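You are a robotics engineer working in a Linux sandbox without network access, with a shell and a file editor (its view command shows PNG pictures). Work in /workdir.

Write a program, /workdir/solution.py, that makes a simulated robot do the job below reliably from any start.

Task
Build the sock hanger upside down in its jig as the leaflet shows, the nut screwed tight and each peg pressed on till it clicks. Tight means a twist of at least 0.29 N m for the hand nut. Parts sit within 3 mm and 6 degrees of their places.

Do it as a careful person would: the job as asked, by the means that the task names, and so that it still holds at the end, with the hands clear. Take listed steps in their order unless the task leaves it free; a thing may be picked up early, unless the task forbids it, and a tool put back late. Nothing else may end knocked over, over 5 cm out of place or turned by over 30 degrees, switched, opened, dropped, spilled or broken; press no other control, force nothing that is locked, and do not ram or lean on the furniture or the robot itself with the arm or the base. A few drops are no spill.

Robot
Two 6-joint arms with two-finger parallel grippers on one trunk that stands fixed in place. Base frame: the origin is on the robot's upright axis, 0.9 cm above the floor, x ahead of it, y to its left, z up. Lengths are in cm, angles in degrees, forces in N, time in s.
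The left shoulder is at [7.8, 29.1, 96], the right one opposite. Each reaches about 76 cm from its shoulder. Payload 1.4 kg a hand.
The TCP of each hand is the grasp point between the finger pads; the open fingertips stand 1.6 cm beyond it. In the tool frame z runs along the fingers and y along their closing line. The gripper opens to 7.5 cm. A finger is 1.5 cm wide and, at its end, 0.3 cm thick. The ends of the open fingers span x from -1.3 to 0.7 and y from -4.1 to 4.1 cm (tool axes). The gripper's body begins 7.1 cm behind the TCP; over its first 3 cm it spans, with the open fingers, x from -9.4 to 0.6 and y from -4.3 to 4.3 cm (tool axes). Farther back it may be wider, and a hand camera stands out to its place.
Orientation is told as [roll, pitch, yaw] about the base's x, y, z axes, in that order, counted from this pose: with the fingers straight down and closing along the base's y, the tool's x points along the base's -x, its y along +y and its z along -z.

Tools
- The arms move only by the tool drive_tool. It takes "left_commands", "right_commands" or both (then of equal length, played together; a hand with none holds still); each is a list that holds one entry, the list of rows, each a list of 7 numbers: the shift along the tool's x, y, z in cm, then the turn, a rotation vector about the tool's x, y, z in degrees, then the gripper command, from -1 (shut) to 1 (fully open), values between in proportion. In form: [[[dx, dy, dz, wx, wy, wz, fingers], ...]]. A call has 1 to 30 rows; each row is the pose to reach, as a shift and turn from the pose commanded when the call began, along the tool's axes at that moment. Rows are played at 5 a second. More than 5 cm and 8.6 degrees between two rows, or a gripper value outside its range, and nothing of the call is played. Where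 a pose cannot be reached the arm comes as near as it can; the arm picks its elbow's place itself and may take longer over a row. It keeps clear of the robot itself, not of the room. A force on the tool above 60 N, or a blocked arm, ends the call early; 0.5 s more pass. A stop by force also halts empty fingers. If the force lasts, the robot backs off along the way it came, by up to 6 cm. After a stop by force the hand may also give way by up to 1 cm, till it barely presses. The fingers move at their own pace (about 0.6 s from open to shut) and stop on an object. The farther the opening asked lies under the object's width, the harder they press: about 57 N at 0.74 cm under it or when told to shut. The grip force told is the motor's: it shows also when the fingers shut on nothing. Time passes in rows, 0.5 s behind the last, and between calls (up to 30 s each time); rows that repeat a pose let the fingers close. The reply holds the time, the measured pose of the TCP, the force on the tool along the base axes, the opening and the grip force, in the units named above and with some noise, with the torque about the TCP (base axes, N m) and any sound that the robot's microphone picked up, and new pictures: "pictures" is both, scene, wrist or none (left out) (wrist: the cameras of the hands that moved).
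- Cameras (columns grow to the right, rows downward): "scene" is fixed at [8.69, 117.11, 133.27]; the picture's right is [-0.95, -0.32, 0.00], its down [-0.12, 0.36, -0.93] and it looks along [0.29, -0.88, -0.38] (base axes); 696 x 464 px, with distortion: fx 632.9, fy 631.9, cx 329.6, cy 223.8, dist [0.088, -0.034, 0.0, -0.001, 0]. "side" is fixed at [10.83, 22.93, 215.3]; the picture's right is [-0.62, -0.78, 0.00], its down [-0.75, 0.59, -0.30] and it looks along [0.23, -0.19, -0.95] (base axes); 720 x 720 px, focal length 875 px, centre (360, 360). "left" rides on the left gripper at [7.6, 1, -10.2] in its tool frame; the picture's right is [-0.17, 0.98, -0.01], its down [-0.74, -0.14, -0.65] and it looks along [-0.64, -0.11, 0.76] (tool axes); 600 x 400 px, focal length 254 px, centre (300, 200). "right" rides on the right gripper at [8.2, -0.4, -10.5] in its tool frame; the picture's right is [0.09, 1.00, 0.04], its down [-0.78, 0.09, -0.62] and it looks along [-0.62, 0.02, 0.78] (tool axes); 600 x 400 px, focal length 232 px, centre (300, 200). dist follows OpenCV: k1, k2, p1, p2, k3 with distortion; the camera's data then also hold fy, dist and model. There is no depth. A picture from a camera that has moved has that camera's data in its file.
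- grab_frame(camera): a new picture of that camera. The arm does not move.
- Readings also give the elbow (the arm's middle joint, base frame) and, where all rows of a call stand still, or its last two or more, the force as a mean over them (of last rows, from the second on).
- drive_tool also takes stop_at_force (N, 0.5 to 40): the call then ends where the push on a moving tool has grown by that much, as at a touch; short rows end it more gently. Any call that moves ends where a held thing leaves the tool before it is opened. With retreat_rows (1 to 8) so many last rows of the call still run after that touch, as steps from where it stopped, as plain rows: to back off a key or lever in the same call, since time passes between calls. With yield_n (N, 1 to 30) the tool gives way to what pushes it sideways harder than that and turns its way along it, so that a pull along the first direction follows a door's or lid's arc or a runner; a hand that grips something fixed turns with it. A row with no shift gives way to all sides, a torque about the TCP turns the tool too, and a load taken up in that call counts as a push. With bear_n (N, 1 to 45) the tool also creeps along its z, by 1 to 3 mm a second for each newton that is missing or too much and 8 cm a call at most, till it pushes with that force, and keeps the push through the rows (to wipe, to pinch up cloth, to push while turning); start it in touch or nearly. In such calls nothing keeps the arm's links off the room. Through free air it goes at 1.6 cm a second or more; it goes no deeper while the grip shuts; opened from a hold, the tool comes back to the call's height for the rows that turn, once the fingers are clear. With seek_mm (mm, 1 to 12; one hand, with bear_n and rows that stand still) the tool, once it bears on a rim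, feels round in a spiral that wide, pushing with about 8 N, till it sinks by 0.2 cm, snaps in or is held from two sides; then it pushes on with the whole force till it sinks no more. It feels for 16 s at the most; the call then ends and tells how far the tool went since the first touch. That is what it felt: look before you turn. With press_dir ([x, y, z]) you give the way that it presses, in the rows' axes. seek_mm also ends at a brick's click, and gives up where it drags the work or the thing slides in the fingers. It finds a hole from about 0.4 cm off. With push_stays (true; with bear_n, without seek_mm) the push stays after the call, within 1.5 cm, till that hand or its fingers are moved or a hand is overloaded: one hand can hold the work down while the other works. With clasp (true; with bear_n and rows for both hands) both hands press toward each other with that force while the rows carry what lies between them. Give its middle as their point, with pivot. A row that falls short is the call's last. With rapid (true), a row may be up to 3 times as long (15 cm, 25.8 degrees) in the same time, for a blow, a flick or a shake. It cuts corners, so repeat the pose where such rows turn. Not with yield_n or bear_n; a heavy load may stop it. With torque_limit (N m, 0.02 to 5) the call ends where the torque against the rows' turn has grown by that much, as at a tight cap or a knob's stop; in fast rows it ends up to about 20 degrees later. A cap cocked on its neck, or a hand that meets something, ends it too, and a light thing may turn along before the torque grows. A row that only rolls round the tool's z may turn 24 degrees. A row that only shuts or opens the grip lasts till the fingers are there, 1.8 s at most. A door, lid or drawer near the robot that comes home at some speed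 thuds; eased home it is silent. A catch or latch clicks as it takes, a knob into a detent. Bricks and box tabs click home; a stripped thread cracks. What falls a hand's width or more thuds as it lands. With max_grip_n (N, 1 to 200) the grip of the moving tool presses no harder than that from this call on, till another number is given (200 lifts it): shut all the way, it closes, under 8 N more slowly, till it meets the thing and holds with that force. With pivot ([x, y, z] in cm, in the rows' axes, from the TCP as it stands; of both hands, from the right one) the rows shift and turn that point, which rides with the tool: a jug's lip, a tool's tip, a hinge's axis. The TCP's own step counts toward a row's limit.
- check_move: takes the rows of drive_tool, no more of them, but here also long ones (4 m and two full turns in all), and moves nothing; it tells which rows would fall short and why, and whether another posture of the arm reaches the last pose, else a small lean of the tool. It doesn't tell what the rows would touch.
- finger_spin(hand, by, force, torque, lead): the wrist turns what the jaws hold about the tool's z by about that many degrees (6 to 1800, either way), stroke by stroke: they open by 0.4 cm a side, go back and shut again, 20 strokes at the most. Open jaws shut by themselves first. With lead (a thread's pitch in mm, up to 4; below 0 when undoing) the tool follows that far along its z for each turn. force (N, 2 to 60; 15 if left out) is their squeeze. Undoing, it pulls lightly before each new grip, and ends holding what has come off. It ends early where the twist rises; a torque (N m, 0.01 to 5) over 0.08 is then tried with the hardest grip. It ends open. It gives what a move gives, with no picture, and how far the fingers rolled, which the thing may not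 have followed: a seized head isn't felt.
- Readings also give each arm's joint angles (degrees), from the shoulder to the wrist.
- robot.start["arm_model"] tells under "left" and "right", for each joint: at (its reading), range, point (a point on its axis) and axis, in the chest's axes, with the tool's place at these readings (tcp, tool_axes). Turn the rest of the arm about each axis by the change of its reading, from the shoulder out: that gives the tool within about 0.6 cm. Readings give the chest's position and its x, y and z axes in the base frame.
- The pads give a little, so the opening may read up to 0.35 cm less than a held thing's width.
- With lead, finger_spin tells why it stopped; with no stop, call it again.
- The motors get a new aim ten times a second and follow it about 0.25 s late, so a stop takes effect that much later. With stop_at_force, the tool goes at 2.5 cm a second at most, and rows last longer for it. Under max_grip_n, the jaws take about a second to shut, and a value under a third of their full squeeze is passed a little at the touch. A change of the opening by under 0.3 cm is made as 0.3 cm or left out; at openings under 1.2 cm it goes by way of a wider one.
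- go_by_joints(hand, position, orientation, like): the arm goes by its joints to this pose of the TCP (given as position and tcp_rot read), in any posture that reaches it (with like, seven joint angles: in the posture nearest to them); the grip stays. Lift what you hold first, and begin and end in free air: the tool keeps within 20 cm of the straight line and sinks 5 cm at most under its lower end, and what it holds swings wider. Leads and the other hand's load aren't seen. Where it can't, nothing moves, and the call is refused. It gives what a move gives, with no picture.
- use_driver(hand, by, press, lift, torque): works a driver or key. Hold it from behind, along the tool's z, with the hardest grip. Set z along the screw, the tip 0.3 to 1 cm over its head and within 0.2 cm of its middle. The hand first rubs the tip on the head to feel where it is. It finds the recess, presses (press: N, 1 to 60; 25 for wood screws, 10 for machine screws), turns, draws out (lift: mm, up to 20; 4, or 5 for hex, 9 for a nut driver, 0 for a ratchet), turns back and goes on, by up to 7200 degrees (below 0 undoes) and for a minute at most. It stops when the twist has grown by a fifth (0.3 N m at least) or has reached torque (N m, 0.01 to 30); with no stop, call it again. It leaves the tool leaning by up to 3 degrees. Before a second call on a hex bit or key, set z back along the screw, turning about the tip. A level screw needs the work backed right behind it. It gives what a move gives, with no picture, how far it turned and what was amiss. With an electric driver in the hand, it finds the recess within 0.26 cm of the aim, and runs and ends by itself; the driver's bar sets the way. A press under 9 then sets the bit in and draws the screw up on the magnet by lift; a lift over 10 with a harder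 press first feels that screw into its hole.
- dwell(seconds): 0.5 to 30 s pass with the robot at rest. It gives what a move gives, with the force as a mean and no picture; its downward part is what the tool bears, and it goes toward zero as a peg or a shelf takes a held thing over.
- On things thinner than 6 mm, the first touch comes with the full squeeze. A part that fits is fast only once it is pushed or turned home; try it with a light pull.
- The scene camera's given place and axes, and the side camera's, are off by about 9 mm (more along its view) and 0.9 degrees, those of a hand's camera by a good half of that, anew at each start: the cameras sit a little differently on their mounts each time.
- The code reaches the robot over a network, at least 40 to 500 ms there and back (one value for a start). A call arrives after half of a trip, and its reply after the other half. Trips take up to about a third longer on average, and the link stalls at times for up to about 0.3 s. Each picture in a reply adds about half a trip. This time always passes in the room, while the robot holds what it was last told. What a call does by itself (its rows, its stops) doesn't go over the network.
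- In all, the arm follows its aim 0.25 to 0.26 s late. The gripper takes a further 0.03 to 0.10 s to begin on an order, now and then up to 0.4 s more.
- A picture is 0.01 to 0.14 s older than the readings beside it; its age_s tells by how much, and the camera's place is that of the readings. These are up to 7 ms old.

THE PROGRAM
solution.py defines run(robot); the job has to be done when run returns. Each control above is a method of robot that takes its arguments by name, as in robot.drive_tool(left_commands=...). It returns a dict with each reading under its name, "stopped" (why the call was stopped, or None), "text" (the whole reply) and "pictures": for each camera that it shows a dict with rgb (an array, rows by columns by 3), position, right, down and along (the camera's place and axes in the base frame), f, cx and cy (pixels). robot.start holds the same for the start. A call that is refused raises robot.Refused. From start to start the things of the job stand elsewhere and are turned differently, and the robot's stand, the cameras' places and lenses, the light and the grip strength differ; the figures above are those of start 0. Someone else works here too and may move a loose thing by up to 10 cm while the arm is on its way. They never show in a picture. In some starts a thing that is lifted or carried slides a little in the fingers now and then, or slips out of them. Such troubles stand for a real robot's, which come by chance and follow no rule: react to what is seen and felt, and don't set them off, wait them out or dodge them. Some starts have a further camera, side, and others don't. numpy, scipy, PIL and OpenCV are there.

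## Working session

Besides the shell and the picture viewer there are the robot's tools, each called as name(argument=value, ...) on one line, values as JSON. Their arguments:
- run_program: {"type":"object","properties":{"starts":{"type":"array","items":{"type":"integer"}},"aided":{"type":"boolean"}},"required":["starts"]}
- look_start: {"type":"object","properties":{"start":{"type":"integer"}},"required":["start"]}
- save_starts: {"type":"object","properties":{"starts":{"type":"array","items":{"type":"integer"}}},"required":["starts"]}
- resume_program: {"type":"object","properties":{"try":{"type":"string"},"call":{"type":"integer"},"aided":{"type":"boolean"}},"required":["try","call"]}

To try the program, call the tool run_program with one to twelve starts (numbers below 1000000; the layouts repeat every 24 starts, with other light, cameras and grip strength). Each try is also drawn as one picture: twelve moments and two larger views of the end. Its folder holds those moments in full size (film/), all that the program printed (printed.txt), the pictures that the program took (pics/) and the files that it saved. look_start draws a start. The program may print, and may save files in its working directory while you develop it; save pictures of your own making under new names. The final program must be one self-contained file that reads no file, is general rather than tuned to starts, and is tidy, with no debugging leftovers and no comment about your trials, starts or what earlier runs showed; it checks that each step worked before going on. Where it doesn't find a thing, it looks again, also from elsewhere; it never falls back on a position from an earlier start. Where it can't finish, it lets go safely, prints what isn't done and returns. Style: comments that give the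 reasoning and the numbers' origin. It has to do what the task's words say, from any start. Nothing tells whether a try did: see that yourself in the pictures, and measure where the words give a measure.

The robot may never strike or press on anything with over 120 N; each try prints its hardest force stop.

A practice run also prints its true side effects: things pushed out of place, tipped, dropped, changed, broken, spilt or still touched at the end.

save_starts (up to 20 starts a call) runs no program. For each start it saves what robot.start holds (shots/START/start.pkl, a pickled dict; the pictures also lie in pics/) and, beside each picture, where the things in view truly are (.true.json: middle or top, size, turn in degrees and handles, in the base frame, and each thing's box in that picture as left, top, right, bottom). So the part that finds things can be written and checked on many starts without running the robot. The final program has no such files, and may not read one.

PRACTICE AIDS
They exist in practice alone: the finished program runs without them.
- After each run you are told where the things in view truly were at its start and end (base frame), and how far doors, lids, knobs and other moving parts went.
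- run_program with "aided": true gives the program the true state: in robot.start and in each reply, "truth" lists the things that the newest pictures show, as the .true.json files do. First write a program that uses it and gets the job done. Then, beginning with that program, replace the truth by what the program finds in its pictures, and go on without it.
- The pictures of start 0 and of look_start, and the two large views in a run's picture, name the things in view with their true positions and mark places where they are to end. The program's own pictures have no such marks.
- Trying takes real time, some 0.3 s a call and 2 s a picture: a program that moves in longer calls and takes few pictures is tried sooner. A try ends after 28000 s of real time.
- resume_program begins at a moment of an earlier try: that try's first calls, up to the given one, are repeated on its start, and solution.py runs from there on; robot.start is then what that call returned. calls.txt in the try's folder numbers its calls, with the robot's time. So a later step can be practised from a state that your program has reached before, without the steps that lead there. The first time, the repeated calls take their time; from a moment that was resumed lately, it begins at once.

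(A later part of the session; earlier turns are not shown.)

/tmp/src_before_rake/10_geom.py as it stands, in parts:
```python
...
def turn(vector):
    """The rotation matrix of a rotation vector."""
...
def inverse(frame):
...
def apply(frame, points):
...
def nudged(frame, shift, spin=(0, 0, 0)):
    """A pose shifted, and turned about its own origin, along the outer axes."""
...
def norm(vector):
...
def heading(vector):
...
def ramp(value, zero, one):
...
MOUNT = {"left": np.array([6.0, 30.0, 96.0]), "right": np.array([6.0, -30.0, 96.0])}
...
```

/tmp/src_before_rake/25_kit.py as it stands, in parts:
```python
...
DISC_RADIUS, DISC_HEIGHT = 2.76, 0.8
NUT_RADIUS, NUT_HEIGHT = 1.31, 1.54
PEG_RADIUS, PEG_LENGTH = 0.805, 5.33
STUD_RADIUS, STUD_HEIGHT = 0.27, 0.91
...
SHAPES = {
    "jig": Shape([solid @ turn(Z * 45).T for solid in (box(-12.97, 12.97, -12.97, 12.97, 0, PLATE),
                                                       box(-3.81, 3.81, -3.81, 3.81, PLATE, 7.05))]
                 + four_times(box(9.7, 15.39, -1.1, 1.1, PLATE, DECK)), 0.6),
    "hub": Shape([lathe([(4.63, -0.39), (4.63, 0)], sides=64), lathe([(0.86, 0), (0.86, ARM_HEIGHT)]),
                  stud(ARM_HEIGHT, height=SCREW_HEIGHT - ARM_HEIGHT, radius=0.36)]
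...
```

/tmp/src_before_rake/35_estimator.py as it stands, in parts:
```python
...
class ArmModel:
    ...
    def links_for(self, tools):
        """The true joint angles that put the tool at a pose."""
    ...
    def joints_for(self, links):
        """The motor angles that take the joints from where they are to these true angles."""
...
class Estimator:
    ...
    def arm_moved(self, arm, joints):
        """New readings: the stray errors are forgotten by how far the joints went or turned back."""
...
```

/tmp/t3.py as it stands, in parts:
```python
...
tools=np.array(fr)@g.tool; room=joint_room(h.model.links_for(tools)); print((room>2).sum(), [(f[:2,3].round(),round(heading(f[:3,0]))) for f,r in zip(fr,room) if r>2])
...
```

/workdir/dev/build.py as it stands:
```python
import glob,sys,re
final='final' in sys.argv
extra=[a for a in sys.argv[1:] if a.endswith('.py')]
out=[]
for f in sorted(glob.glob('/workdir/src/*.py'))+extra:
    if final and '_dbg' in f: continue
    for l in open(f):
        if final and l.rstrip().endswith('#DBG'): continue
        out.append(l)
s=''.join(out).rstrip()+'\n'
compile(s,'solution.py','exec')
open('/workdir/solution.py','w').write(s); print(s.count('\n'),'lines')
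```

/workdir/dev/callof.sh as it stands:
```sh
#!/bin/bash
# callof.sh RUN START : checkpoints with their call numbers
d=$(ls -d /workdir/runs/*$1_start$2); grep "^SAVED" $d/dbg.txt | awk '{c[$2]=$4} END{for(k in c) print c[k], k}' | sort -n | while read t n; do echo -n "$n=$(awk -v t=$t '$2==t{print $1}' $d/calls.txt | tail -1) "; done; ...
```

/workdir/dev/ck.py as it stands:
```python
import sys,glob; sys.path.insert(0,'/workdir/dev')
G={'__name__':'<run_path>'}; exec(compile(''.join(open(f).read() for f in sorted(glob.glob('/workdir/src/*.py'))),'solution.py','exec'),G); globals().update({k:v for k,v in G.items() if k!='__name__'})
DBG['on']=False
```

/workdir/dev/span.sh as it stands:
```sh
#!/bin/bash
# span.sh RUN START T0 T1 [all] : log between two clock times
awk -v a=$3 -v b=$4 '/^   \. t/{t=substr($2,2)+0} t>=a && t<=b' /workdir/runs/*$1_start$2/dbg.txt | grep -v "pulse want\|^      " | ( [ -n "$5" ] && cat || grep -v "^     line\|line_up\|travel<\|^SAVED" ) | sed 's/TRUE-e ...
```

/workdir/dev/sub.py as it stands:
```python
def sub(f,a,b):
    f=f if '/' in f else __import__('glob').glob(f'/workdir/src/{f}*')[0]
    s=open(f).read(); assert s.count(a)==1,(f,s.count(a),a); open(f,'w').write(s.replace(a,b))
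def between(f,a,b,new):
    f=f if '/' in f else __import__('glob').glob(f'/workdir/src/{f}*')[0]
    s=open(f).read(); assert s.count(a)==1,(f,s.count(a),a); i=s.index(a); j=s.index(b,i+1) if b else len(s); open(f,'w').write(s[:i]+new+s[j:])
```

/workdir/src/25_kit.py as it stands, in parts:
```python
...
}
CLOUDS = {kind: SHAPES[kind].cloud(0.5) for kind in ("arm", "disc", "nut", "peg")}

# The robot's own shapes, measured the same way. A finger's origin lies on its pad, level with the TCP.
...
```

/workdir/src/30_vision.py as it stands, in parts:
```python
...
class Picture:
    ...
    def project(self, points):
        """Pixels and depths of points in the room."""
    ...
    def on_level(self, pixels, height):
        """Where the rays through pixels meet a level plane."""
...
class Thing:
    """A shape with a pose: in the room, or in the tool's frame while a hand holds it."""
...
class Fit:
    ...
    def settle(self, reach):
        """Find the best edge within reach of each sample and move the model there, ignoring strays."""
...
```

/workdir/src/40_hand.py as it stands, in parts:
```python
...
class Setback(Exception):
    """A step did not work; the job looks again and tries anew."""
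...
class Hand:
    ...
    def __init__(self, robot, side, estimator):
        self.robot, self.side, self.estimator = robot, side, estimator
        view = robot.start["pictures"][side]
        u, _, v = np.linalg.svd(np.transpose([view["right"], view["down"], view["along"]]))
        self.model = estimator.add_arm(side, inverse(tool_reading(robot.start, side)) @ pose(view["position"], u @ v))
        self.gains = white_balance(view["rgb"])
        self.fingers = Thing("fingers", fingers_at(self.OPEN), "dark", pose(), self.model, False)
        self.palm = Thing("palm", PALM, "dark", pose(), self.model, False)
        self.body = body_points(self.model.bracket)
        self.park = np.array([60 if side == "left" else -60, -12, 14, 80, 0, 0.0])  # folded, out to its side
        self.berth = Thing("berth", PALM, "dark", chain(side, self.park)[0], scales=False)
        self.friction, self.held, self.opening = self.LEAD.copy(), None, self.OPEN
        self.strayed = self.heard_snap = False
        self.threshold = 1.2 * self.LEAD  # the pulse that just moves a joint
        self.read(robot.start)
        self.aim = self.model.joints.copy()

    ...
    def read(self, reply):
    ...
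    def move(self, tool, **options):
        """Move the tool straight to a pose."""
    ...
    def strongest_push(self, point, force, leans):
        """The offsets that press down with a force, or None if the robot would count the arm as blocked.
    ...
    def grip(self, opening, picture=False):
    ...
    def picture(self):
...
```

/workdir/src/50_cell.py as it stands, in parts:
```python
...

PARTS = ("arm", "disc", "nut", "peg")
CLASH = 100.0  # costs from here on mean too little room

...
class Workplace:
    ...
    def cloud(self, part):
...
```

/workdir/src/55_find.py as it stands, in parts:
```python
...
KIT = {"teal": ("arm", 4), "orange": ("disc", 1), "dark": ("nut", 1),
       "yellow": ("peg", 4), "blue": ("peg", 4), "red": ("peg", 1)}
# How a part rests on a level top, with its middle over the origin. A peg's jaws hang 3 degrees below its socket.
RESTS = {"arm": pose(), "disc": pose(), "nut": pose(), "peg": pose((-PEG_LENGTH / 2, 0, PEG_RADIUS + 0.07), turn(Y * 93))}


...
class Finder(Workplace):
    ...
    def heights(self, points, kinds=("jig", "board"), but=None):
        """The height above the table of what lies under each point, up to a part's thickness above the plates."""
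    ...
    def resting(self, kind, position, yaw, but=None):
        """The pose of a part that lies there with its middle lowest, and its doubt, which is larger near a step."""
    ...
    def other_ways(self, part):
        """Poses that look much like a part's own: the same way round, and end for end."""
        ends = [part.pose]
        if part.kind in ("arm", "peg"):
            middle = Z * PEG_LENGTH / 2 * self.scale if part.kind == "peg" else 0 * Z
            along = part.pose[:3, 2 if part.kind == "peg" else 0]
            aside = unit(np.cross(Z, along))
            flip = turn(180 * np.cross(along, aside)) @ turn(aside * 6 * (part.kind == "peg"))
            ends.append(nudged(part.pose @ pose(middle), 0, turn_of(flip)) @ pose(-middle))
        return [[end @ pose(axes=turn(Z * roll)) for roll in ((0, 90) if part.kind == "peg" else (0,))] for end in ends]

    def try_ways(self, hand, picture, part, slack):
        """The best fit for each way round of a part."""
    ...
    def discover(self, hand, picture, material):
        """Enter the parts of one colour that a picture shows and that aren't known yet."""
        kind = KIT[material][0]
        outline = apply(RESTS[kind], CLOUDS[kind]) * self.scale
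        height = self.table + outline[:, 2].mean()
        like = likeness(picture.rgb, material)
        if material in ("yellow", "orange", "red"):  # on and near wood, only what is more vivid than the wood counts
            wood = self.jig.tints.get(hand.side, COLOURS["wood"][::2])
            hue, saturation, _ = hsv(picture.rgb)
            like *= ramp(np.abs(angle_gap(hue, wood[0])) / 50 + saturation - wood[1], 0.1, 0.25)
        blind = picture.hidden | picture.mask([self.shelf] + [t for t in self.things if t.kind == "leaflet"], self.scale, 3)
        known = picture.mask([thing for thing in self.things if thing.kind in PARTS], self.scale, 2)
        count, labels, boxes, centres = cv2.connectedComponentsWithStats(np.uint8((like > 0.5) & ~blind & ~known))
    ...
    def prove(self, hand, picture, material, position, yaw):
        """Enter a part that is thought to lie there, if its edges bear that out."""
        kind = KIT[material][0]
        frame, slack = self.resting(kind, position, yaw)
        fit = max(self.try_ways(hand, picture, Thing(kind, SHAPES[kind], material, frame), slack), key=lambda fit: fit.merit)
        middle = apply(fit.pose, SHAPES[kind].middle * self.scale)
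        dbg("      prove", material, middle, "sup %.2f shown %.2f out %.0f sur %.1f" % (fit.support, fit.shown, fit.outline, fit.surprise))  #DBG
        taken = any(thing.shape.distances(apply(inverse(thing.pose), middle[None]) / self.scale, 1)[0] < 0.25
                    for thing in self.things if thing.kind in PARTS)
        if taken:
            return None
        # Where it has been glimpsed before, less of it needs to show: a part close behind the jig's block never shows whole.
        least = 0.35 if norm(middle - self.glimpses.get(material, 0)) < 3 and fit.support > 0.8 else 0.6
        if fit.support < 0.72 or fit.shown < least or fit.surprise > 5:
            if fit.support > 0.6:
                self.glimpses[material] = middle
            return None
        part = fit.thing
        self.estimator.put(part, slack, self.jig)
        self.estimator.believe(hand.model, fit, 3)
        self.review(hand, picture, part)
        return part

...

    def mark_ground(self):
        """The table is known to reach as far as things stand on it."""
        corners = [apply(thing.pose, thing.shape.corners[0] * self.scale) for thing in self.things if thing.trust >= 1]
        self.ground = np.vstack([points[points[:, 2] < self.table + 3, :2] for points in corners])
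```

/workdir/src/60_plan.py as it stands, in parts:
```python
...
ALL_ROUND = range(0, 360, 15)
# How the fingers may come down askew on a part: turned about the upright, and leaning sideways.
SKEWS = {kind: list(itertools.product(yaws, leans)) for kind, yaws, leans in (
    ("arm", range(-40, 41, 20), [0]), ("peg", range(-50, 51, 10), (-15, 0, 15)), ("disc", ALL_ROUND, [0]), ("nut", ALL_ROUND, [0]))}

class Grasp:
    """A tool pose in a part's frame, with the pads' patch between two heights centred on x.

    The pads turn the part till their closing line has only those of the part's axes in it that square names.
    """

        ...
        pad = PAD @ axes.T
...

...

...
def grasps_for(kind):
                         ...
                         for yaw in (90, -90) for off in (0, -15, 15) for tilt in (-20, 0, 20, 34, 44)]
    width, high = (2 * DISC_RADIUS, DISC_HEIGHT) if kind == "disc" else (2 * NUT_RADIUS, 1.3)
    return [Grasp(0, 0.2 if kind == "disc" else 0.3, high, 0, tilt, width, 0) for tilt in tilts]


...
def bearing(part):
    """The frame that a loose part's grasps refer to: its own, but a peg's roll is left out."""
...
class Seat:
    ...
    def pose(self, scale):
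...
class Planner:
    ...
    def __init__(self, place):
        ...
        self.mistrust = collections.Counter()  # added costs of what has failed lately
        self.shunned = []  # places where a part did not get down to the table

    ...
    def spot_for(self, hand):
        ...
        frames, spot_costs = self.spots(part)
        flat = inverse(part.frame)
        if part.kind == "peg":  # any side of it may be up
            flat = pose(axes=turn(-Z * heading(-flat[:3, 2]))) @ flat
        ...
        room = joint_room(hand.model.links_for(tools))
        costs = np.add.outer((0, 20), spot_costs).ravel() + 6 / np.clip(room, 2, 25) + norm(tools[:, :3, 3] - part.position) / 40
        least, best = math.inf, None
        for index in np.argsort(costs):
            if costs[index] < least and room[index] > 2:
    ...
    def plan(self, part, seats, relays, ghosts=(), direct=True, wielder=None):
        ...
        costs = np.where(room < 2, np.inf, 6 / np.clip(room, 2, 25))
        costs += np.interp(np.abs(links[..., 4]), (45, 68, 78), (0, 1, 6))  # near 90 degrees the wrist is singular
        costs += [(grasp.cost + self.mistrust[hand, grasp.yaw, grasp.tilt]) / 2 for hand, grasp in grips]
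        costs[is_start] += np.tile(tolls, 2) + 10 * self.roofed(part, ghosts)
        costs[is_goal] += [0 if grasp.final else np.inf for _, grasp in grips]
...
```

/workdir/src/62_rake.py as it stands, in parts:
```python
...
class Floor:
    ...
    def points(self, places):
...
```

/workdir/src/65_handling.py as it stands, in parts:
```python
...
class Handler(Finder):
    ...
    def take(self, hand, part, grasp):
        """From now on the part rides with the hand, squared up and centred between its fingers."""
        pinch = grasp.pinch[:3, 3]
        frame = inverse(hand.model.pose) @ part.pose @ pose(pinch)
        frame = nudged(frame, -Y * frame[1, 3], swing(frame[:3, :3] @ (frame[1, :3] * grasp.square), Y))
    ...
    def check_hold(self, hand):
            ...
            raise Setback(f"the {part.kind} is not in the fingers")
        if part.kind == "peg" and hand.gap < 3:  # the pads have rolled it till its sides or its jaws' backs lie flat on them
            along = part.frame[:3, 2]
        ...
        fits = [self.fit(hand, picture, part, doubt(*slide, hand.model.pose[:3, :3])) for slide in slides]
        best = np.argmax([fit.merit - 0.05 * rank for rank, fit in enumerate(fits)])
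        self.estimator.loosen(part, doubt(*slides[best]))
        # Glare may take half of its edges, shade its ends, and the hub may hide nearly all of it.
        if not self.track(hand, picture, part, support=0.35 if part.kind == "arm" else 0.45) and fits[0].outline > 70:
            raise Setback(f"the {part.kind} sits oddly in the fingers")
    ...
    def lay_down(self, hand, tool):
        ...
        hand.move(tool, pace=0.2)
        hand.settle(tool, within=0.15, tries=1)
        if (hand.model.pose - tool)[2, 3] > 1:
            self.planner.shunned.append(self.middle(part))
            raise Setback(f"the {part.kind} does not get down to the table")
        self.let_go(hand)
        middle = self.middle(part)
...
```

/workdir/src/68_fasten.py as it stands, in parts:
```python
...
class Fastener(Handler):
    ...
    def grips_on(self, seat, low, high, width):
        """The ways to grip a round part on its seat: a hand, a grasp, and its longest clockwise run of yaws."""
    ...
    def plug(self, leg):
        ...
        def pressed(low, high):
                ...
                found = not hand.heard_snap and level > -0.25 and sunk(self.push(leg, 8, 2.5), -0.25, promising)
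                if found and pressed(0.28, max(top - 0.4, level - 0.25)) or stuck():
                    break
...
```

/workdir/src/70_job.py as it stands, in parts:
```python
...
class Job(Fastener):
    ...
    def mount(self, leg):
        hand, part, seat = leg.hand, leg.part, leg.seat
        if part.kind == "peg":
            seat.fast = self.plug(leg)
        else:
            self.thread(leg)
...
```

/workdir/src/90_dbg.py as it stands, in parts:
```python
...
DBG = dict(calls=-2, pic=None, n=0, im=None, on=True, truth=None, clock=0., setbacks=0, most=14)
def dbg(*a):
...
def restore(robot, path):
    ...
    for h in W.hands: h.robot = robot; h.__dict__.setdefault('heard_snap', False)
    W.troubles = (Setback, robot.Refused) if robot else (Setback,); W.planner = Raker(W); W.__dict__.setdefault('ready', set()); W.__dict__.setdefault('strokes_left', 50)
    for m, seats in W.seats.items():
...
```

View /workdir/pics/m.png

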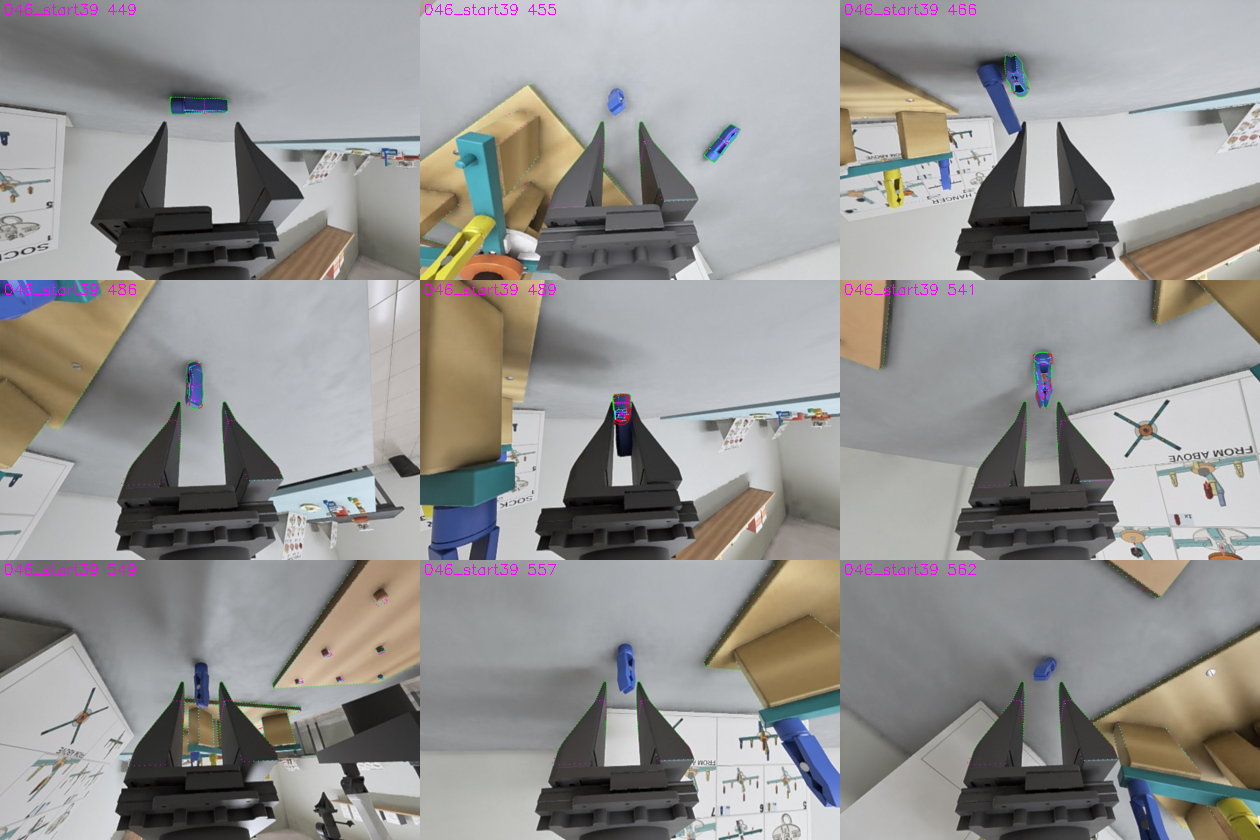

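```bash
cd /workdir; cat > /tmp/e3.py <<'EOF'
exec(open('/workdir/dev/sub.py').read())
# slide hypothesis
sub('65','''        best = np.argmax([fit.merit - 0.05 * rank for rank, fit in enumerate(fits)])
''','''        best = np.argmax(np.array([fit.merit + fit.support for fit in fits]) - (0, 0.05, 0.3))  # long slides are rare
''')
sub('65','''support=0.35 if part.kind == "arm" else 0.45) and fits''','''support=0.35 + 0.1 * (best + (part.kind != "arm"))) and fits''')
# biased floor
sub('68','''                if found and pressed(0.28, max(''','''                if found and pressed(top - STUD_HEIGHT * self.scale + 0.28, max(''')
# ground
between('55','    def mark_ground(self):',None,'''    def mark_ground(self):
        """The table reaches as far as things stand on it, and presumably a little farther sideways; lay_down feels for it."""
        corners = [apply(thing.pose, thing.shape.corners[0] * self.scale) for thing in self.things if thing.trust >= 1]
        self.ground = feet = np.vstack([points[points[:, 2] < self.table + 3, :2] for points in corners])
        for thing, side in itertools.product(self.things, (70, -70)):
            if thing.kind == "leaflet" and thing.trust >= 1:  # it faces the table's front edge
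                self.ground = np.vstack([self.ground, feet + 12 * turn(Z * (heading(thing.pose[:3, 0]) + side))[:2, 0]])

''')
sub('65','''        hand.settle(tool, within=0.15, tries=1)
        if (hand.model.pose - tool)[2, 3] > 1:
            self.planner.shunned.append(self.middle(part))
            raise Setback(f"the {part.kind} does not get down to the table")
''','''        hand.move(nudged(tool, -Z * 1.4), free=False)  # the soft arm makes about 3 N of that
        dbg("  felt", (hand.model.pose - tool)[:3, 3])  #DBG
        if abs((hand.model.pose - tool)[2, 3]) > 1:
            self.planner.shunned.append(self.middle(part))
            raise Setback(f"the {part.kind} does not come to rest on the table")
''')
sub('60','places where a part did not get down to the table','places where a part did not come to rest on the table')
sub('60','''        costs = np.add.outer((0, 20), spot_costs).ravel() + 6 / np.clip(room, 2, 25) + norm(tools[:, :3, 3] - part.position) / 40
''','''        costs = np.add.outer((0, 20), spot_costs).ravel() + 6 / np.clip(room, 2, 25) + norm(tools[:, :3, 3] - part.position) / 40
        costs += 6 * ramp(norm((tools[:, :3, 3] - MOUNT[hand.side])[:, :2]), 45, 65)  # far out, it is hard to pick up again
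''')
# standing peg
sub('25','''CLOUDS = {kind: SHAPES[kind].cloud(0.5) for kind in ("arm", "disc", "nut", "peg")}
''','''SHAPES["standing peg"] = SHAPES["peg"]  # on its socket, a peg is handled like the nut
PARTS = ("arm", "disc", "nut", "peg", "standing peg")
CLOUDS = {kind: SHAPES[kind].cloud(0.5) for kind in PARTS}
''')
sub('50','''PARTS = ("arm", "disc", "nut", "peg")
''','')
sub('55','''RESTS = {"arm": pose(), "disc": pose(), "nut": pose(), "peg": pose((-PEG_LENGTH / 2, 0, PEG_RADIUS + 0.07), turn(Y * 93))}
''','''RESTS = dict.fromkeys(PARTS, pose()) | {"peg": pose((-PEG_LENGTH / 2, 0, PEG_RADIUS + 0.07), turn(Y * 93))}
''')
sub('55','''        return [[end @ pose(axes=turn(Z * roll)) for roll in ((0, 90) if part.kind == "peg" else (0,))] for end in ends]
''','''        rolls = range(0, 180, {"peg": 90, "standing peg": 45}.get(part.kind, 180))
        return [[end @ pose(axes=turn(Z * roll)) for roll in rolls] for end in ends]
''')
between('55','''        kind = KIT[material][0]
        frame, slack = self.resting(kind, position, yaw)
''','''        dbg("      prove"''','''        def attempt(kind, position):
            frame, slack = self.resting(kind, position, yaw)
            fits = self.try_ways(hand, picture, Thing(kind, SHAPES[kind], material, frame), slack)
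            return max(fits, key=lambda fit: fit.merit), slack

        fit, slack = attempt(KIT[material][0], position)
        if fit.thing.kind == "peg":  # one that stands looks much like one that lies farther off
            middle = self.middle(fit.thing)
            upright = attempt("standing peg", picture.on_level(picture.project(middle)[0], middle[2] + PEG_LENGTH / 2 - PEG_RADIUS))
            if upright[0].merit > fit.merit + 0.1:
                fit, slack = upright
        middle = apply(fit.pose, fit.thing.shape.middle * self.scale)
''')
sub('55','''dbg("      prove", material, middle, "sup''','''dbg("      prove", material, fit.thing.kind, middle, "merit %.2f" % fit.merit, "sup''')
between('60','SKEWS = {kind:','\n\n\nclass Grasp','''SKEWS = dict.fromkeys(PARTS, list(itertools.product(ALL_ROUND, [0]))) | {
    "arm": list(itertools.product(range(-40, 41, 20), [0])), "peg": list(itertools.product(range(-50, 51, 10), (-15, 0, 15)))}''')
sub('60','''    width, high = (2 * DISC_RADIUS, DISC_HEIGHT) if kind == "disc" else (2 * NUT_RADIUS, 1.3)
    return [Grasp(0, 0.2 if kind == "disc" else 0.3, high, 0, tilt, width, 0) for tilt in tilts]
''','''    radius, low, high = {"disc": (DISC_RADIUS, 0.2, DISC_HEIGHT), "nut": (NUT_RADIUS, 0.3, 1.3)}.get(kind, (PEG_RADIUS, 1.5, 4.2))
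    return [Grasp(0, low, high, 0, tilt, 2 * radius, 0) for tilt in tilts]
''')
sub('65','''        if part.kind == "peg" and hand.gap < 3:''','''        if "peg" in part.kind and hand.gap < 3:''')
sub('70','''        hand, part, seat = leg.hand, leg.part, leg.seat
        if part.kind == "peg":
''','''        hand, part, seat = leg.hand, leg.part, leg.seat
        part.kind = KIT[part.material][0]  # however it stood
        if part.kind == "peg":
''')
sub('90',"""    W.troubles = (Setback, robot.Refused) if robot""","""    if len(W.ground) < 150 and not W.seats: W.mark_ground()
    W.troubles = (Setback, robot.Refused) if robot""")
EOF
python /tmp/e3.py; python dev/build.py dev/resume.py; dev/callof.sh 046 39; python /tmp/t3.py | cut -c1-200; python --version
```

```text
2835 lines
stock=27 teal1.0=68 teal2.0=132 teal3.0=162 teal4.0=178 orange1.0=195 dark0.5=210 dark1.0=454 yellow0.5=487 yellow1.0=510 yellow1.5=541 yellow2.0=564 yellow2.5=592 yellow3.0=614 yellow4.0=665 blue0.5=885 blue1.0=904 blue1.5=936 blue2.0=993 blue3.0=1051 
[37.12 16.62 74.35]
17
0 []
Python 3.13.15
```

```bash
cd /workdir; dev/span.sh 046 39 195 215 | tail -12; echo; dev/span.sh 046 42 581 640 | grep -v "^ \. " ; awk '/t581\./,/t620\./' runs/046_start42/dbg.txt | grep -E "v[0-9]+ arm|review teal \[4[89]" | cut -c1-120 | head -30; python dev/v.py 3 0.7 046_42 272 273 275 277 280 282
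```

```text
 . t198.2 r move<landings [46.62 -45.64 85.12] lag [0.4 1.9 -0. -1.1 1.1 -0.4] F [-0.4, -0.6, 2.3] gap 1.36 
 hover [-0.21 -0.07 1.58] T [-0.48 -0.43 -0. ] tilt 0/0 foot [82.9, 85.0]
 . t201.8 r land<landings<thread [46.74 -45.64 84.49] lag [-0.1 2.2 -0.2 -0.4 -0.5 -0.1] F [-5.8, 3.6, 3.1] gap 1.36 
 . t203.9 r sink<push<landings [46.77 -45.65 84.27] lag [0. 2.1 1.2 -1.3 -0.7 -0. ] F [0.9, -0.2, 7.0] gap 1.36 
 land [0.04 0.02 0.98] want [0. 0. 1.01] T [-0.43 -0.39 0.11] tilt 4/2 foot [81.7, 84.7]
SETBACK the right arm stopped: out of reach
 . t210.8 r resync<relax<recover<persist [46.83 -45.55 84.36] lag [0. -0.1 0. -0. 0.1 0. ] F [0.1, 0.5, 0.5] gap 1.36 
 . t211.7 r relax<recover<persist [46.84 -45.58 84.39] lag [-0.1 -0.5 0. -0.3 0.1 -0.1] F [-0.9, 0.2, -0.9] gap 1.36 
 . t213.2 r move<recover [46.87 -45.61 88. ] lag [0. -2. -1.1 1.4 -0. -0.1] F [0.1, 1.1, -4.7] gap 1.36 

 CONFIRM 0.91/0.96 0.73/0.78 shift 0.37 T [0.53 0.73 0.12] tilt 0/0 foot [80.7, 82.7]
PICK arm teal right (-2.4, 0.22, 180, 44) (20, 0) [49. 12.52 73.37] cost 7.9 seat
SETBACK the hand does not get over the arm
PICK arm teal right (-2.4, 0.22, 180, 44) (20, 0) [48.82 12.52 73.39] cost 10.8 seat
 at grasp err [0.02 -0.05 0.04] T [0.3 0.69 -0.05] tilt 0/1 foot [73.3, 75.3]
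SETBACK the arm sits oddly in the fingers
 laid True T [0.08 0.45 0.01] tilt 0/2 foot [73.3, 75.3]
PICK arm teal right (0.6, 0.22, 180, 34) (0, 0) [40.74 20.77 73.32] cost 2.8 seat
 at grasp err [0.21 0.18 0.13] T [0.06 0.58 0. ] tilt 0/0 foot [73.3, 75.3]
      v271 arm teal sup 0.91 out 271 shown 0.90 sur 4.0 [ 0.14 -0.11  0.09 -0.26  0.28 -1.89 -0.  ]
      v271 arm teal sup 0.96 out 261 shown 0.87 sur 1.1 [ 0.06 -0.28  0.23 -0.98  0.02 -1.8   0.  ]
      v271 arm teal sup 0.91 out 271 shown 0.90 sur 4.0 [ 0.14 -0.11  0.09 -0.26  0.28 -1.89 -0.  ]
      v272 arm teal sup 0.98 out 257 shown 0.93 sur 1.0 [ 0.03 -0.05 -0.02 -0.06  0.01 -0.01  0.  ]
      review teal [49.01 12.5  74.3 ] w 1.17 [(0.97, 0.83), (0.79, 0.74)] trust 2.0 bias 0.30
      v272 arm teal sup 0.96 out 332 shown 0.72 sur 1.4 [ 0.06 -0.04 -0.01 -0.62  0.04  0.1   0.  ]
      v273 arm teal sup 0.86 out 439 shown 0.79 sur 2.3 [-0.26  0.08  0.07 -0.57  0.33  0.05  0.  ]
      review teal [48.9  12.47 74.32] w 1.45 [(0.86, 0.75), (0.71, 0.67)] trust 2.0 bias 0.30
      v274 arm teal sup 0.86 out 443 shown 0.80 sur 0.4 [-0.01 -0.01  0.01  0.01 -0.01  0.04 -0.  ]
      v275 arm teal sup 0.90 out 479 shown 0.87 sur 2.4 [ 0.29 -0.12  0.07  0.26 -0.26 -0.28 -0.  ]
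      review teal [49.04 12.4  74.33] w 1.75 [(0.93, 0.77), (0.77, 0.65)] trust 2.0 bias 0.30
      v276 arm teal sup 0.91 out 484 shown 0.88 sur 0.4 [ 0.    0.    0.    0.21 -0.08  0.    0.  ]
      v277 arm teal sup 0.88 out 446 shown 0.80 sur 2.9 [-0.36  0.26 -0.   -0.44  0.27  0.47  0.  ]
      review teal [48.83 12.53 74.34] w 1.39 [(0.88, 0.74), (0.73, 0.67)] trust 2.0 bias 0.30
      v278 arm teal sup 0.88 out 445 shown 0.80 sur 0.3 [-0.01  0.    0.    0.15  0.    0.05  0.  ]
      v279 arm teal sup 0.98 out 251 shown 0.93 sur 0.5 [-0.   -0.01 -0.01 -0.1  -0.09 -0.03 -0.  ]
      review teal [48.86 12.48 74.32] w 1.08 [(0.96, 0.87), (0.74, 0.76)] trust 2.0 bias 0.30
      v279 arm teal sup 0.98 out 329 shown 0.69 sur 2.1 [ 0.18 -0.   -0.02  0.14 -0.14  0.16 -0.  ]
      v280 arm teal sup 0.91 out 431 shown 0.81 sur 2.4 [-0.22 -0.14 -0.16 -0.52  0.21 -0.16  0.  ]
      v281 arm teal sup 0.25 out 392 shown 0.72 sur 3.2 [ 0.35  0.13  0.25  2.48  0.22  0.06 -0.  ]
      v281 arm teal sup 0.16 out 408 shown 0.75 sur 2.3 [-0.05  0.03  0.34  4.02  0.83  0.03  0.  ]
      v281 arm teal sup 0.18 out 410 shown 0.74 sur 1.2 [ 0.11  0.05  0.3   2.16  0.23  0.23 -0.  ]
      v281 arm teal sup 0.25 out 392 shown 0.72 sur 3.2 [ 0.35  0.13  0.25  2.48  0.22  0.06 -0.  ]
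      v282 arm teal sup 0.97 out 306 shown 1.00 sur 1.0 [ 0.04  0.03  0.01  0.06  0.05 -0.34 -0.  ]
      v283 arm teal sup 0.95 out 302 shown 0.96 sur 3.9 [-0.01 -0.03  0.17 -0.25  0.19  0.58  0.  ]
      v283 arm teal sup 0.90 out 280 shown 0.73 sur 3.5 [ 0.47  0.36 -0.02  1.33 -1.73 -2.41 -0.  ]
      v284 arm teal sup 0.98 out 246 shown 0.83 sur 1.7 [-0.07  0.05 -0.02  0.07 -0.19 -0.63 -0.  ]
      v284 arm teal sup 0.89 out 297 shown 0.86 sur 2.5 [ 0.08 -0.03 -0.07  1.09  0.13  0.4  -0.  ]
      v285 arm teal sup 0.97 out 356 shown 1.00 sur 3.3 [ 0.04 -0.26  0.01 -2.51  1.55  0.65 -0.  ]
      v286 arm teal sup 0.88 out 296 shown 0.70 sur 0.5 [-0.05 -0.03  0.01  0.53  0.43 -0.11  0.  ]
```

View /workdir/pics/m.png

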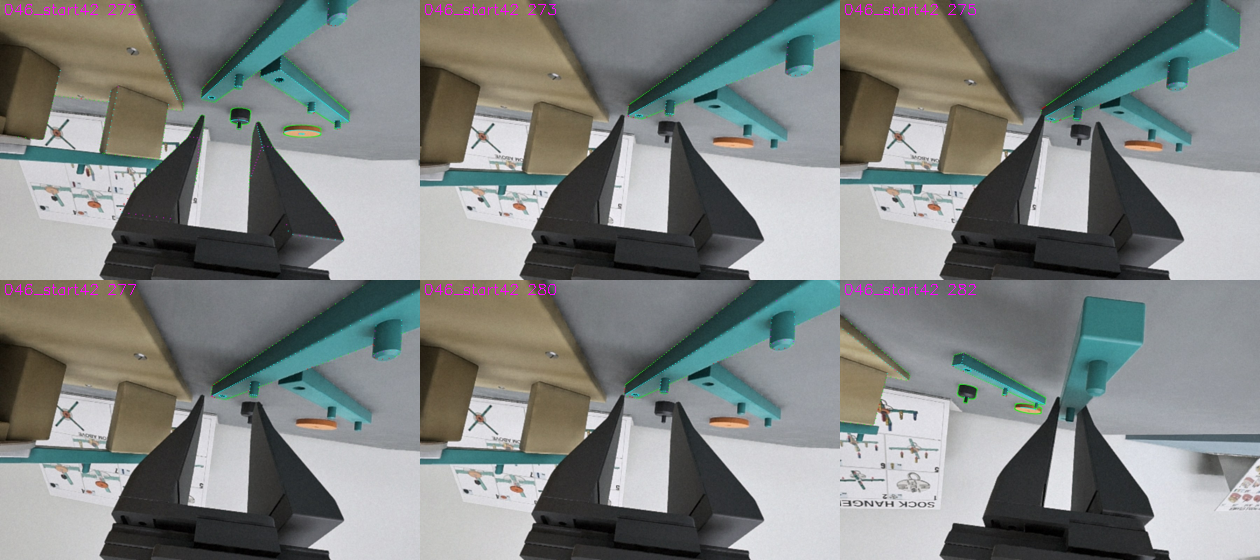

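```bash
cd /workdir; sed -i 's/if len(W.ground) < 150 and not W.seats: W.mark_ground()/if not W.seats: W.mark_ground()/' src/90_dbg.py; python dev/build.py dev/resume.py; python /tmp/t3.py | cut -c1-200; grep -m2 "out of reach" runs/046_start39/dbg.txt | cut -c1-700; echo; dev/span.sh 046 48 494 560 | cut -c1-260 | head -24; grep -n -i "force on\|stop" runs/046_start48/dbg.txt | cut -c1-330 | head -5
```

```text
2835 lines
[37.12 16.62 74.35]
112
2 [(array([40., 24.]), 60), (array([40., 24.]), -120)]
   . t209.9 r pulse<line_up<landings [ 46.83 -45.53  84.38] lag [-0.2 -0.5 -0.  -0.3  0.1 -0.3] F [-1.1, 0.4, -1.7] gap 1.36  ['right hand out of reach, approached as far as the arm can: row 1 (row 1: joint 6 at its end (1 is at the shoulder); short by 0.6 cm and 2.0 degrees)']
SETBACK the right arm stopped: out of reach

RAKE? blue [55.23 10.75 74.06] [('r', -5.9, array([-1.3, 7.2]), None)]
 . t515.7 r move<settle [58.71 1.17 87.12] lag [-0.3 1.8 0.7 -1.9 1. 1. ] F [0.1, 1.4, 3.2] gap 1.44 
 . t520.1 r stroke<rake [58.02 7.37 85.18] lag [1. 3. -0.9 3.2 -0.7 1.3] F [-9.9, -9.4, 4.3] gap 1.44 
 . t521.7 r move<stroke [57.67 8. 89.05] lag [0.4 -1.7 -1.5 2. 1.3 1. ] F [-0.8, -2.2, -4.8] gap 1.44 
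 RAKED [-1.27 7.19 0. ] T [-1.13 2.84 -0.06] tilt 93/94 foot [73.9, 75.8] yaw before 103 [34. 49. -12. -7. 2. 24.]
 . t555.3 r move<lay_down [32.02 12.92 81.81] lag [-0.5 2.2 0.2 -1.5 0.1 -0.7] F [0.0, 2.2, 4.8] gap 1.44 
 . t556.3 r relax<let_go<lay_down [31.97 12.92 81.84] lag [-0.2 0. -0.3 -0. 0.1 -0. ] F [5.1, 7.4, 2.8] gap 1.44 
 . t557.7 r grip<let_go<lay_down [31.92 12.7 81.64] lag [-0.1 -0. -0.7 -0.1 0. 0. ] F [6.2, 9.3, 0.3] gap 2.74 ['heard: thud']
 . t559.3 r move<let_go [31.89 12.69 85.23] lag [-0.1 -1.7 -1.7 1.8 -0. -0. ] F [-0.9, -1.3, -4.4] gap 2.74 
 laid True T [0.16 0.05 -0.08] tilt 0/0 foot [73.1, 75.2]
3837:   . t2009.9 r click<press_home<fill [41.54 -5.33 84.78] lag [-0.1 11.3  7.   2.8 -0.5 -0.2] F [0.3, 0.0, 5.3] gap 1.48 stopped in row 1 (right hand): the force on the tool passed its limit at 60 N (the readings are from after the stop); the commanded pose is now the measured one ['heard: snap', 'stops so far: 1, the hardes
3838:   . t2010.9 r resync<relax<press_home<fill [41.57 -5.33 84.84] lag [ 0.1  0.1 -0.   0.  -0.1  0.1] F [0.2, -0.3, 1.8] gap 1.44  ['stops so far: 1, the hardest at 60 N']
3839:   . t2011.9 r relax<press_home<fill [41.59 -5.34 84.85] lag [-0.1 -0.1 -0.1 -0.1  0.1  0.1] F [-3.6, -2.7, -0.1] gap 1.44  ['stops so far: 1, the hardest at 60 N']
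3840:   . t2013.3 r grip<press_home<fill [41.61 -5.34 84.87] lag [-0.1  0.  -0.2  0.1  0.1 -0. ] F [-3.3, -1.6, -0.9] gap 4.26  ['stops so far: 1, the hardest at 60 N']
3841:   . t2015.1 r move<press_home [41.43 -5.5  89.93] lag [ 0.1 -1.8 -1.7  1.8 -0.1  0.1] F [-0.4, -0.8, -4.9] gap 4.26  ['stops so far: 1, the hardest at 60 N']
```

```bash
cd /workdir; python dev/brief.py 046 48 | cut -c1-130 | sed -n '/^1750/,$p'; sed -n 1,62p src/68_fasten.py; dev/span.sh 046 52 76 100 | cut -c1-170; python dev/v.py 3 0.7 046_52 198 199 200
```

```text
1750 v397  blue r x2.9 y0 t-12 s10/0 (36,-2) c2.4 seat |hlspC !no hand reaches the peg
1812 v409  PRESS right (0, 1.5, 0, 42) 26 26 |(40)
1841 v411  blue l x2.9 y180 t44 s0/0 (41,38) c2.0 seat |hlspC
1895 v422  PRESS left (0, 1.5, 0, 34) 33 -58 |(40)
1929 v424  blue r x2.9 y180 t34 s0/0 (60,-8) c1.7 seat |hlspC
1982 v435  PRESS right (0, 1.5, 0, 12) 145 -79 |
2015 v437  blue r x2.9 y180 t44 s-10/0 (67,-25) c3.7 seat |hlspC
2067 v448  PRESS left (0, 1.5, 0, 12) 89 -135 |(40)
2107 v450  red r x2.9 y180 t44 s0/0 (39,-9) c2.0 seat |hlspC
2163 v461  PRESS left (0, 1.5, 0, 24) 33 -86 |(40)

# ---------------------------------------------------------------------------
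# Fastening: the nut's thread and the pegs' snaps
# ---------------------------------------------------------------------------

class Fastener(Handler):
    # In N cm: what the task asks, and what is aimed at, since the reading scatters. Once the nut is down, a step
    # of 14 degrees adds 10 to 30, and the thread bears over 140.
    ASKED, TIGHT = 29, 62
    tight_fit = True  # of the pegs, till one has snapped home under a light push

    def grips_on(self, seat, low, high, width):
        """The ways to grip a round part on its seat: a hand, a grasp, and its longest clockwise run of yaws."""
        grips, middle = [], seat.pose(self.scale)[:3, 3]
        for hand, tilt in itertools.product(self.hands, (0, 12, 24, 34, 42)):
            grasp, runs = Grasp(0, low, high, 0, tilt, width, 0), [[]]
            for yaw in range(180, -180, -7):
                tool = pose(middle, turn(Z * yaw)) @ grasp.tool
                links = hand.model.links_for(np.array([tool, nudged(tool, Z * 4.5)]))
                if joint_room(links).min() > 4 and self.cost_at(hand, links[0], width + SPARE, self.obstacles(hand, seat.part)) < 3:
                    runs[-1].append(yaw)
                else:
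                    runs.append([])
            if any(runs):
                grips.append((hand, grasp, max(runs, key=len)))
        if not grips:
            raise Setback(f"no hand reaches the {seat.part.kind}")
        return grips

    def watch(self, hand, seat):
        """See how far down a part on its seat has come; tells whether it showed."""
        self.estimator.loosen(seat.part, doubt((0.02, 0.02, 0.15), 0.2))
        self.rattle(3)
        return self.look(hand, [self.jig, self.hub, seat.base, seat.part])[-1]

    def tighten(self, seat):
        """Screw the nut down stroke by stroke. The tool has to lean to reach it, so it swings about the screw."""
        nut = seat.part
        hand, grasp, yaws = max(self.grips_on(seat, 0.4, 1.3, 2 * NUT_RADIUS), key=lambda grip: len(grip[2]) - 8 * grip[1].cost)
        opening = grasp.width * self.scale + 1.5 * SPARE
        dbg("TIGHTEN", hand.side, grasp.label, yaws[0], yaws[-1])  #DBG

        def path(angles, rise):
            return [hand.model.links_for(pose(nut.position + Z * rise, turn(Z * yaw)) @ grasp.tool) for yaw in angles]

        self.travel(hand, path(yaws, 3.5)[0], opening, picture=True)
        # The wrist feels this share of the twist, on top of what it reads at each step while the nut runs freely.
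        share, idle, strains = math.cos(grasp.tilt * RAD), np.full(len(yaws[2::2]), 15.0), []
        for _ in range(11 * 360 // (7 * len(yaws))):  # the thread is about eight turns long
            self.watch(hand, seat)
            dbg("  stroke", self.miss(nut, seat), truth_of(nut, self.scale))  #DBG
            tool = pose(nut.position, turn(Z * yaws[0])) @ grasp.tool
            hand.settle(tool, within=0.16)
            self.shut(hand, nut, grasp, tool)
            felt = hand.wring(path(yaws[2::2], -0.1), idle + share * self.TIGHT)
            hand.grip(opening)
            strains += [twist for twist in (felt - idle) / share if twist > self.ASKED]
            idle = np.fmin(idle, felt + 3)
            # Slippery pads slide round the nut before the aim is reached: a dozen steps above what is asked will do.
            if len(strains) > 12 or max(strains, default=0) > self.TIGHT:
                hand.move(nudged(hand.model.pose, Z * 3.5), picture=True)
                self.watch(hand, seat)
STOCK 0.979 [('teal', 2, 0.08), ('teal', 1.8, 0.13), ('blue', 2, 0.3), ('blue', 2.0, 0.25), ('orange', 1.3, 0.0), ('red', 1.9, 0.3), ('dark', 2, 0.0), ('yellow', 1.1, 0.1
CLEAR? dark [30.75 -0.57 74.14] 1.7 1.0
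PICK nut dark right (0, 0.3, 0, 12) (90, 0) [30.75 -0.57 74.14] cost 8.8 relay
 . t84.9 r move<settle [30.76 -1.02 77.59] lag [-0.4 0.9 1. -1.6 1.2 -0.9] F [0.2, 2.0, 3.4] gap 3.9 
 . t86.2 r move<pick [30.67 -1.05 76.07] lag [-0.2 1.1 0.8 -1.6 1.1 -1. ] F [-0.8, 0.6, 3.1] gap 3.9 
 at grasp err [-0.07 -0.06 -0.03] T [4.15 5.58 0.21] tilt 0/0 foot [74.3, 76.8]
 . t87.5 r grip<shut<pick [30.75 -0.95 76.07] lag [-0.2 1.1 0.9 -1.4 0.8 -0.6] F [-0.5, 1.1, 3.1] gap 0.0 
 gap 0.0
 . t88.7 r grip<shut<pick [30.75 -0.95 76.07] lag [-0.2 1.1 0.9 -1.4 0.8 -0.6] F [-0.4, 1.5, 3.2] gap 3.9 
SETBACK the fingers have missed the nut
 . t89.5 r relax<recover<persist [30.76 -0.92 76.11] lag [-0. -0.2 -0.1 -0.1 0.1 -0.1] F [-1.6, -0.7, 0.0] gap 3.9 
 . t90.7 r grip<recover<persist [30.76 -0.92 76.11] lag [-0. -0.2 -0.1 -0.1 0.1 -0.1] F [-1.1, -0.4, -0.9] gap 5.18 
 . t92.0 r move<recover [30.83 -0.82 79.67] lag [-0. -1.7 -0.9 1.3 0.1 -0.7] F [-0.3, 0.4, -4.6] gap 5.18 
CLEAR? dark [34.81 5.63 74.11] None None
RAKE? dark [34.81 5.64 74.1 ] [('l', -4.9, array([8. , 6.7]), 2), ('r', -3.3, array([-5.6, -4.7]), 13)]
PICK arm teal left (-4.2, 0.22, 180, -24) (0, 0) [25.26 30.91 73.3 ] cost 1.7 relay
```

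View /workdir/pics/m.png

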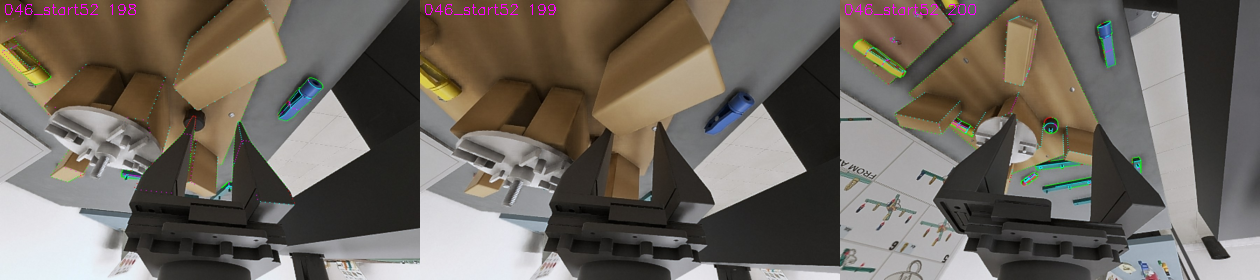

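```bash
cd /workdir; cat > /tmp/e4.py <<'EOF'
exec(open('/workdir/dev/sub.py').read())
sub('68','''        for hand, tilt in itertools.product(self.hands, (0, 12, 24, 34, 42)):
''','''        for tilt, hand in itertools.product((0, 12, 24, 34, 42, 49, 56), self.hands):
            if grips and tilt > max(grips[0][1].tilt, 42):  # leaning farther than needed weakens the push
                break
''')
sub('60','''  # near 90 degrees the wrist is singular
''','''  # near 90 degrees the wrist is singular
        costs += 5 * ramp(np.abs(links[..., 5]), 108, 116)  # a part may sit some degrees askew in the fingers
''')
sub('60','''        flat = inverse(part.frame)
''','''        if not place.heights(apply(hand.source, CLOUDS[part.kind] * place.scale), ("jig", "board", *PARTS)).any():
            frames, spot_costs = frames + [hand.source], spot_costs + [8]  # back to where it came from
        flat = inverse(part.frame)
''')
sub('65','''        pinch = grasp.pinch[:3, 3]
''','''        pinch, hand.source = grasp.pinch[:3, 3], bearing(part)
''')
sub('40','''        self.friction, self.held, self.opening = self.LEAD.copy(), None, self.OPEN
''','''        self.friction, self.opening = self.LEAD.copy(), self.OPEN
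        self.held = self.source = None  # the part in its fingers, and where that lay
''')
EOF
python /tmp/e4.py; python dev/build.py dev/resume.py; cat > /tmp/t5.py <<'EOF'
exec(open('/workdir/dev/ck.py').read())
W,=restore(None,'runs/046_start48/blue0.5.pkl')
seat=[s for s in W.seats['blue'] if s.part][0]
for d in (0,1,2,3,4):
    for t in W.things:
        if t.mounted or t.kind=='jig': t.frame=nudged(t.frame,X*(d>0))
    try:
        G=W.grips_on(seat,1.5,4.2,2*PEG_RADIUS)
    except Setback as e: print(d,e); continue
    h,g,y=min(G,key=lambda grip: grip[1].cost + 1 / len(grip[2]))
    tool=pose(seat.part.position,turn(Z*y[len(y)//2]))@g.tool
    W.estimator.arm_moved(h.model,h.model.joints_for(h.model.links_for(tool)))
    print(d,seat.part.position,h.side,g.tilt,y,max(f for f in np.geomspace(9,50,16) if h.strongest_push(seat.part.position,f,range(0,25,3)) is not None))
EOF
python /tmp/t5.py
```

```text
2841 lines
0 [63.19 -2.13 82.7 ] right 49 [54, 47, 40, 33, 26, 19, 12] 39.78075350358896
1 [64.19 -2.13 82.7 ] right 49 [47, 40, 33, 26, 19, 12] 39.78075350358896
2 [65.19 -2.13 82.7 ] right 49 [40, 33, 26, 19, 12] 39.78075350358896
3 [66.19 -2.13 82.7 ] right 49 [26, 19] 39.78075350358896
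4 [67.19 -2.13 82.7 ] right 56 [47, 40, 33, 26, 19, 12] 31.65016698626611
```

resume_program(try="046_start39", call=993, aided=true)

```text
start 39: the program ran to its end; ended at 1885 s after 160 calls; force stops 0; side effects: none; picture: runs/047_start39/film.png
truly, at the start (base frame, cm): hanger arm middle [54.1, -7.7, 75.2], turned -135.0 degrees; hanger arm middle [53.9, -16.8, 75.2], turned 54.0 degrees; hanger arm middle [63.8, -22.5, 75.2], turned 89.0 degrees; hanger arm middle [71.2, -3.8, 75.2], turned 132.0 degrees; clamp disc middle [62.3, -44.7, 74.6], turned 83.0 degrees; swivel peg middle [32.1, -46.8, 74.9], turned -96.0 degrees; swivel peg middle [57.6, -50.4, 74.9], turned 110.0 degrees; swivel peg middle [40.8, -53.2, 74.9], turned 58.0 degrees; swivel peg middle [10.4, -55.6, 74.9], turned -140.0 degrees; swivel peg middle [29.9, -41.1, 75.4], turned -132.0 degrees; swivel peg middle [40.5, -60.8, 74.9], turned -78.0 degrees; swivel peg middle [26.1, -33.6, 74.9], turned 106.0 degrees; swivel peg middle [39.9, -21.8, 75.4], turned -168.0 degrees; hand nut middle [9.7, -62.5, 75.4], turned 135.0 degrees; swivel peg middle [9.4, -50.4, 74.9], turned 60.0 degrees; hanger hub middle [45.7, -36.4, 79.9], turned -132.0 degrees
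truly, at the end (base frame, cm): hanger arm middle [46.1, -44.8, 82.6], turned -88.0 degrees; hanger arm middle [54.3, -36.1, 82.6], turned 1.0 degrees; hanger arm middle [45.3, -27.7, 82.6], turned 92.0 degrees; hanger arm middle [37.0, -36.5, 82.6], turned -179.0 degrees; clamp disc middle [45.7, -36.3, 83.0], turned 73.0 degrees; swivel peg middle [45.3, -28.5, 85.3], turned -175.0 degrees; swivel peg middle [60.0, -36.0, 85.3], turned 135.0 degrees; swivel peg middle [53.6, -36.1, 85.3], turned 170.0 degrees; swivel peg middle [45.1, -22.0, 85.3], turned -90.0 degrees; swivel peg middle [37.8, -36.5, 85.3], turned -118.0 degrees; swivel peg middle [46.3, -50.6, 85.3], turned 149.0 degrees; swivel peg middle [46.0, -44.1, 85.3], turned -114.0 degrees; swivel peg middle [31.3, -36.6, 85.3], turned 165.0 degrees; hand nut middle [45.7, -36.3, 84.7], turned 35.0 degrees; swivel peg middle [45.8, -36.3, 87.7], turned 170.0 degrees; pin board middle [22.4, -55.3, 74.9], turned -114.0 degrees
```

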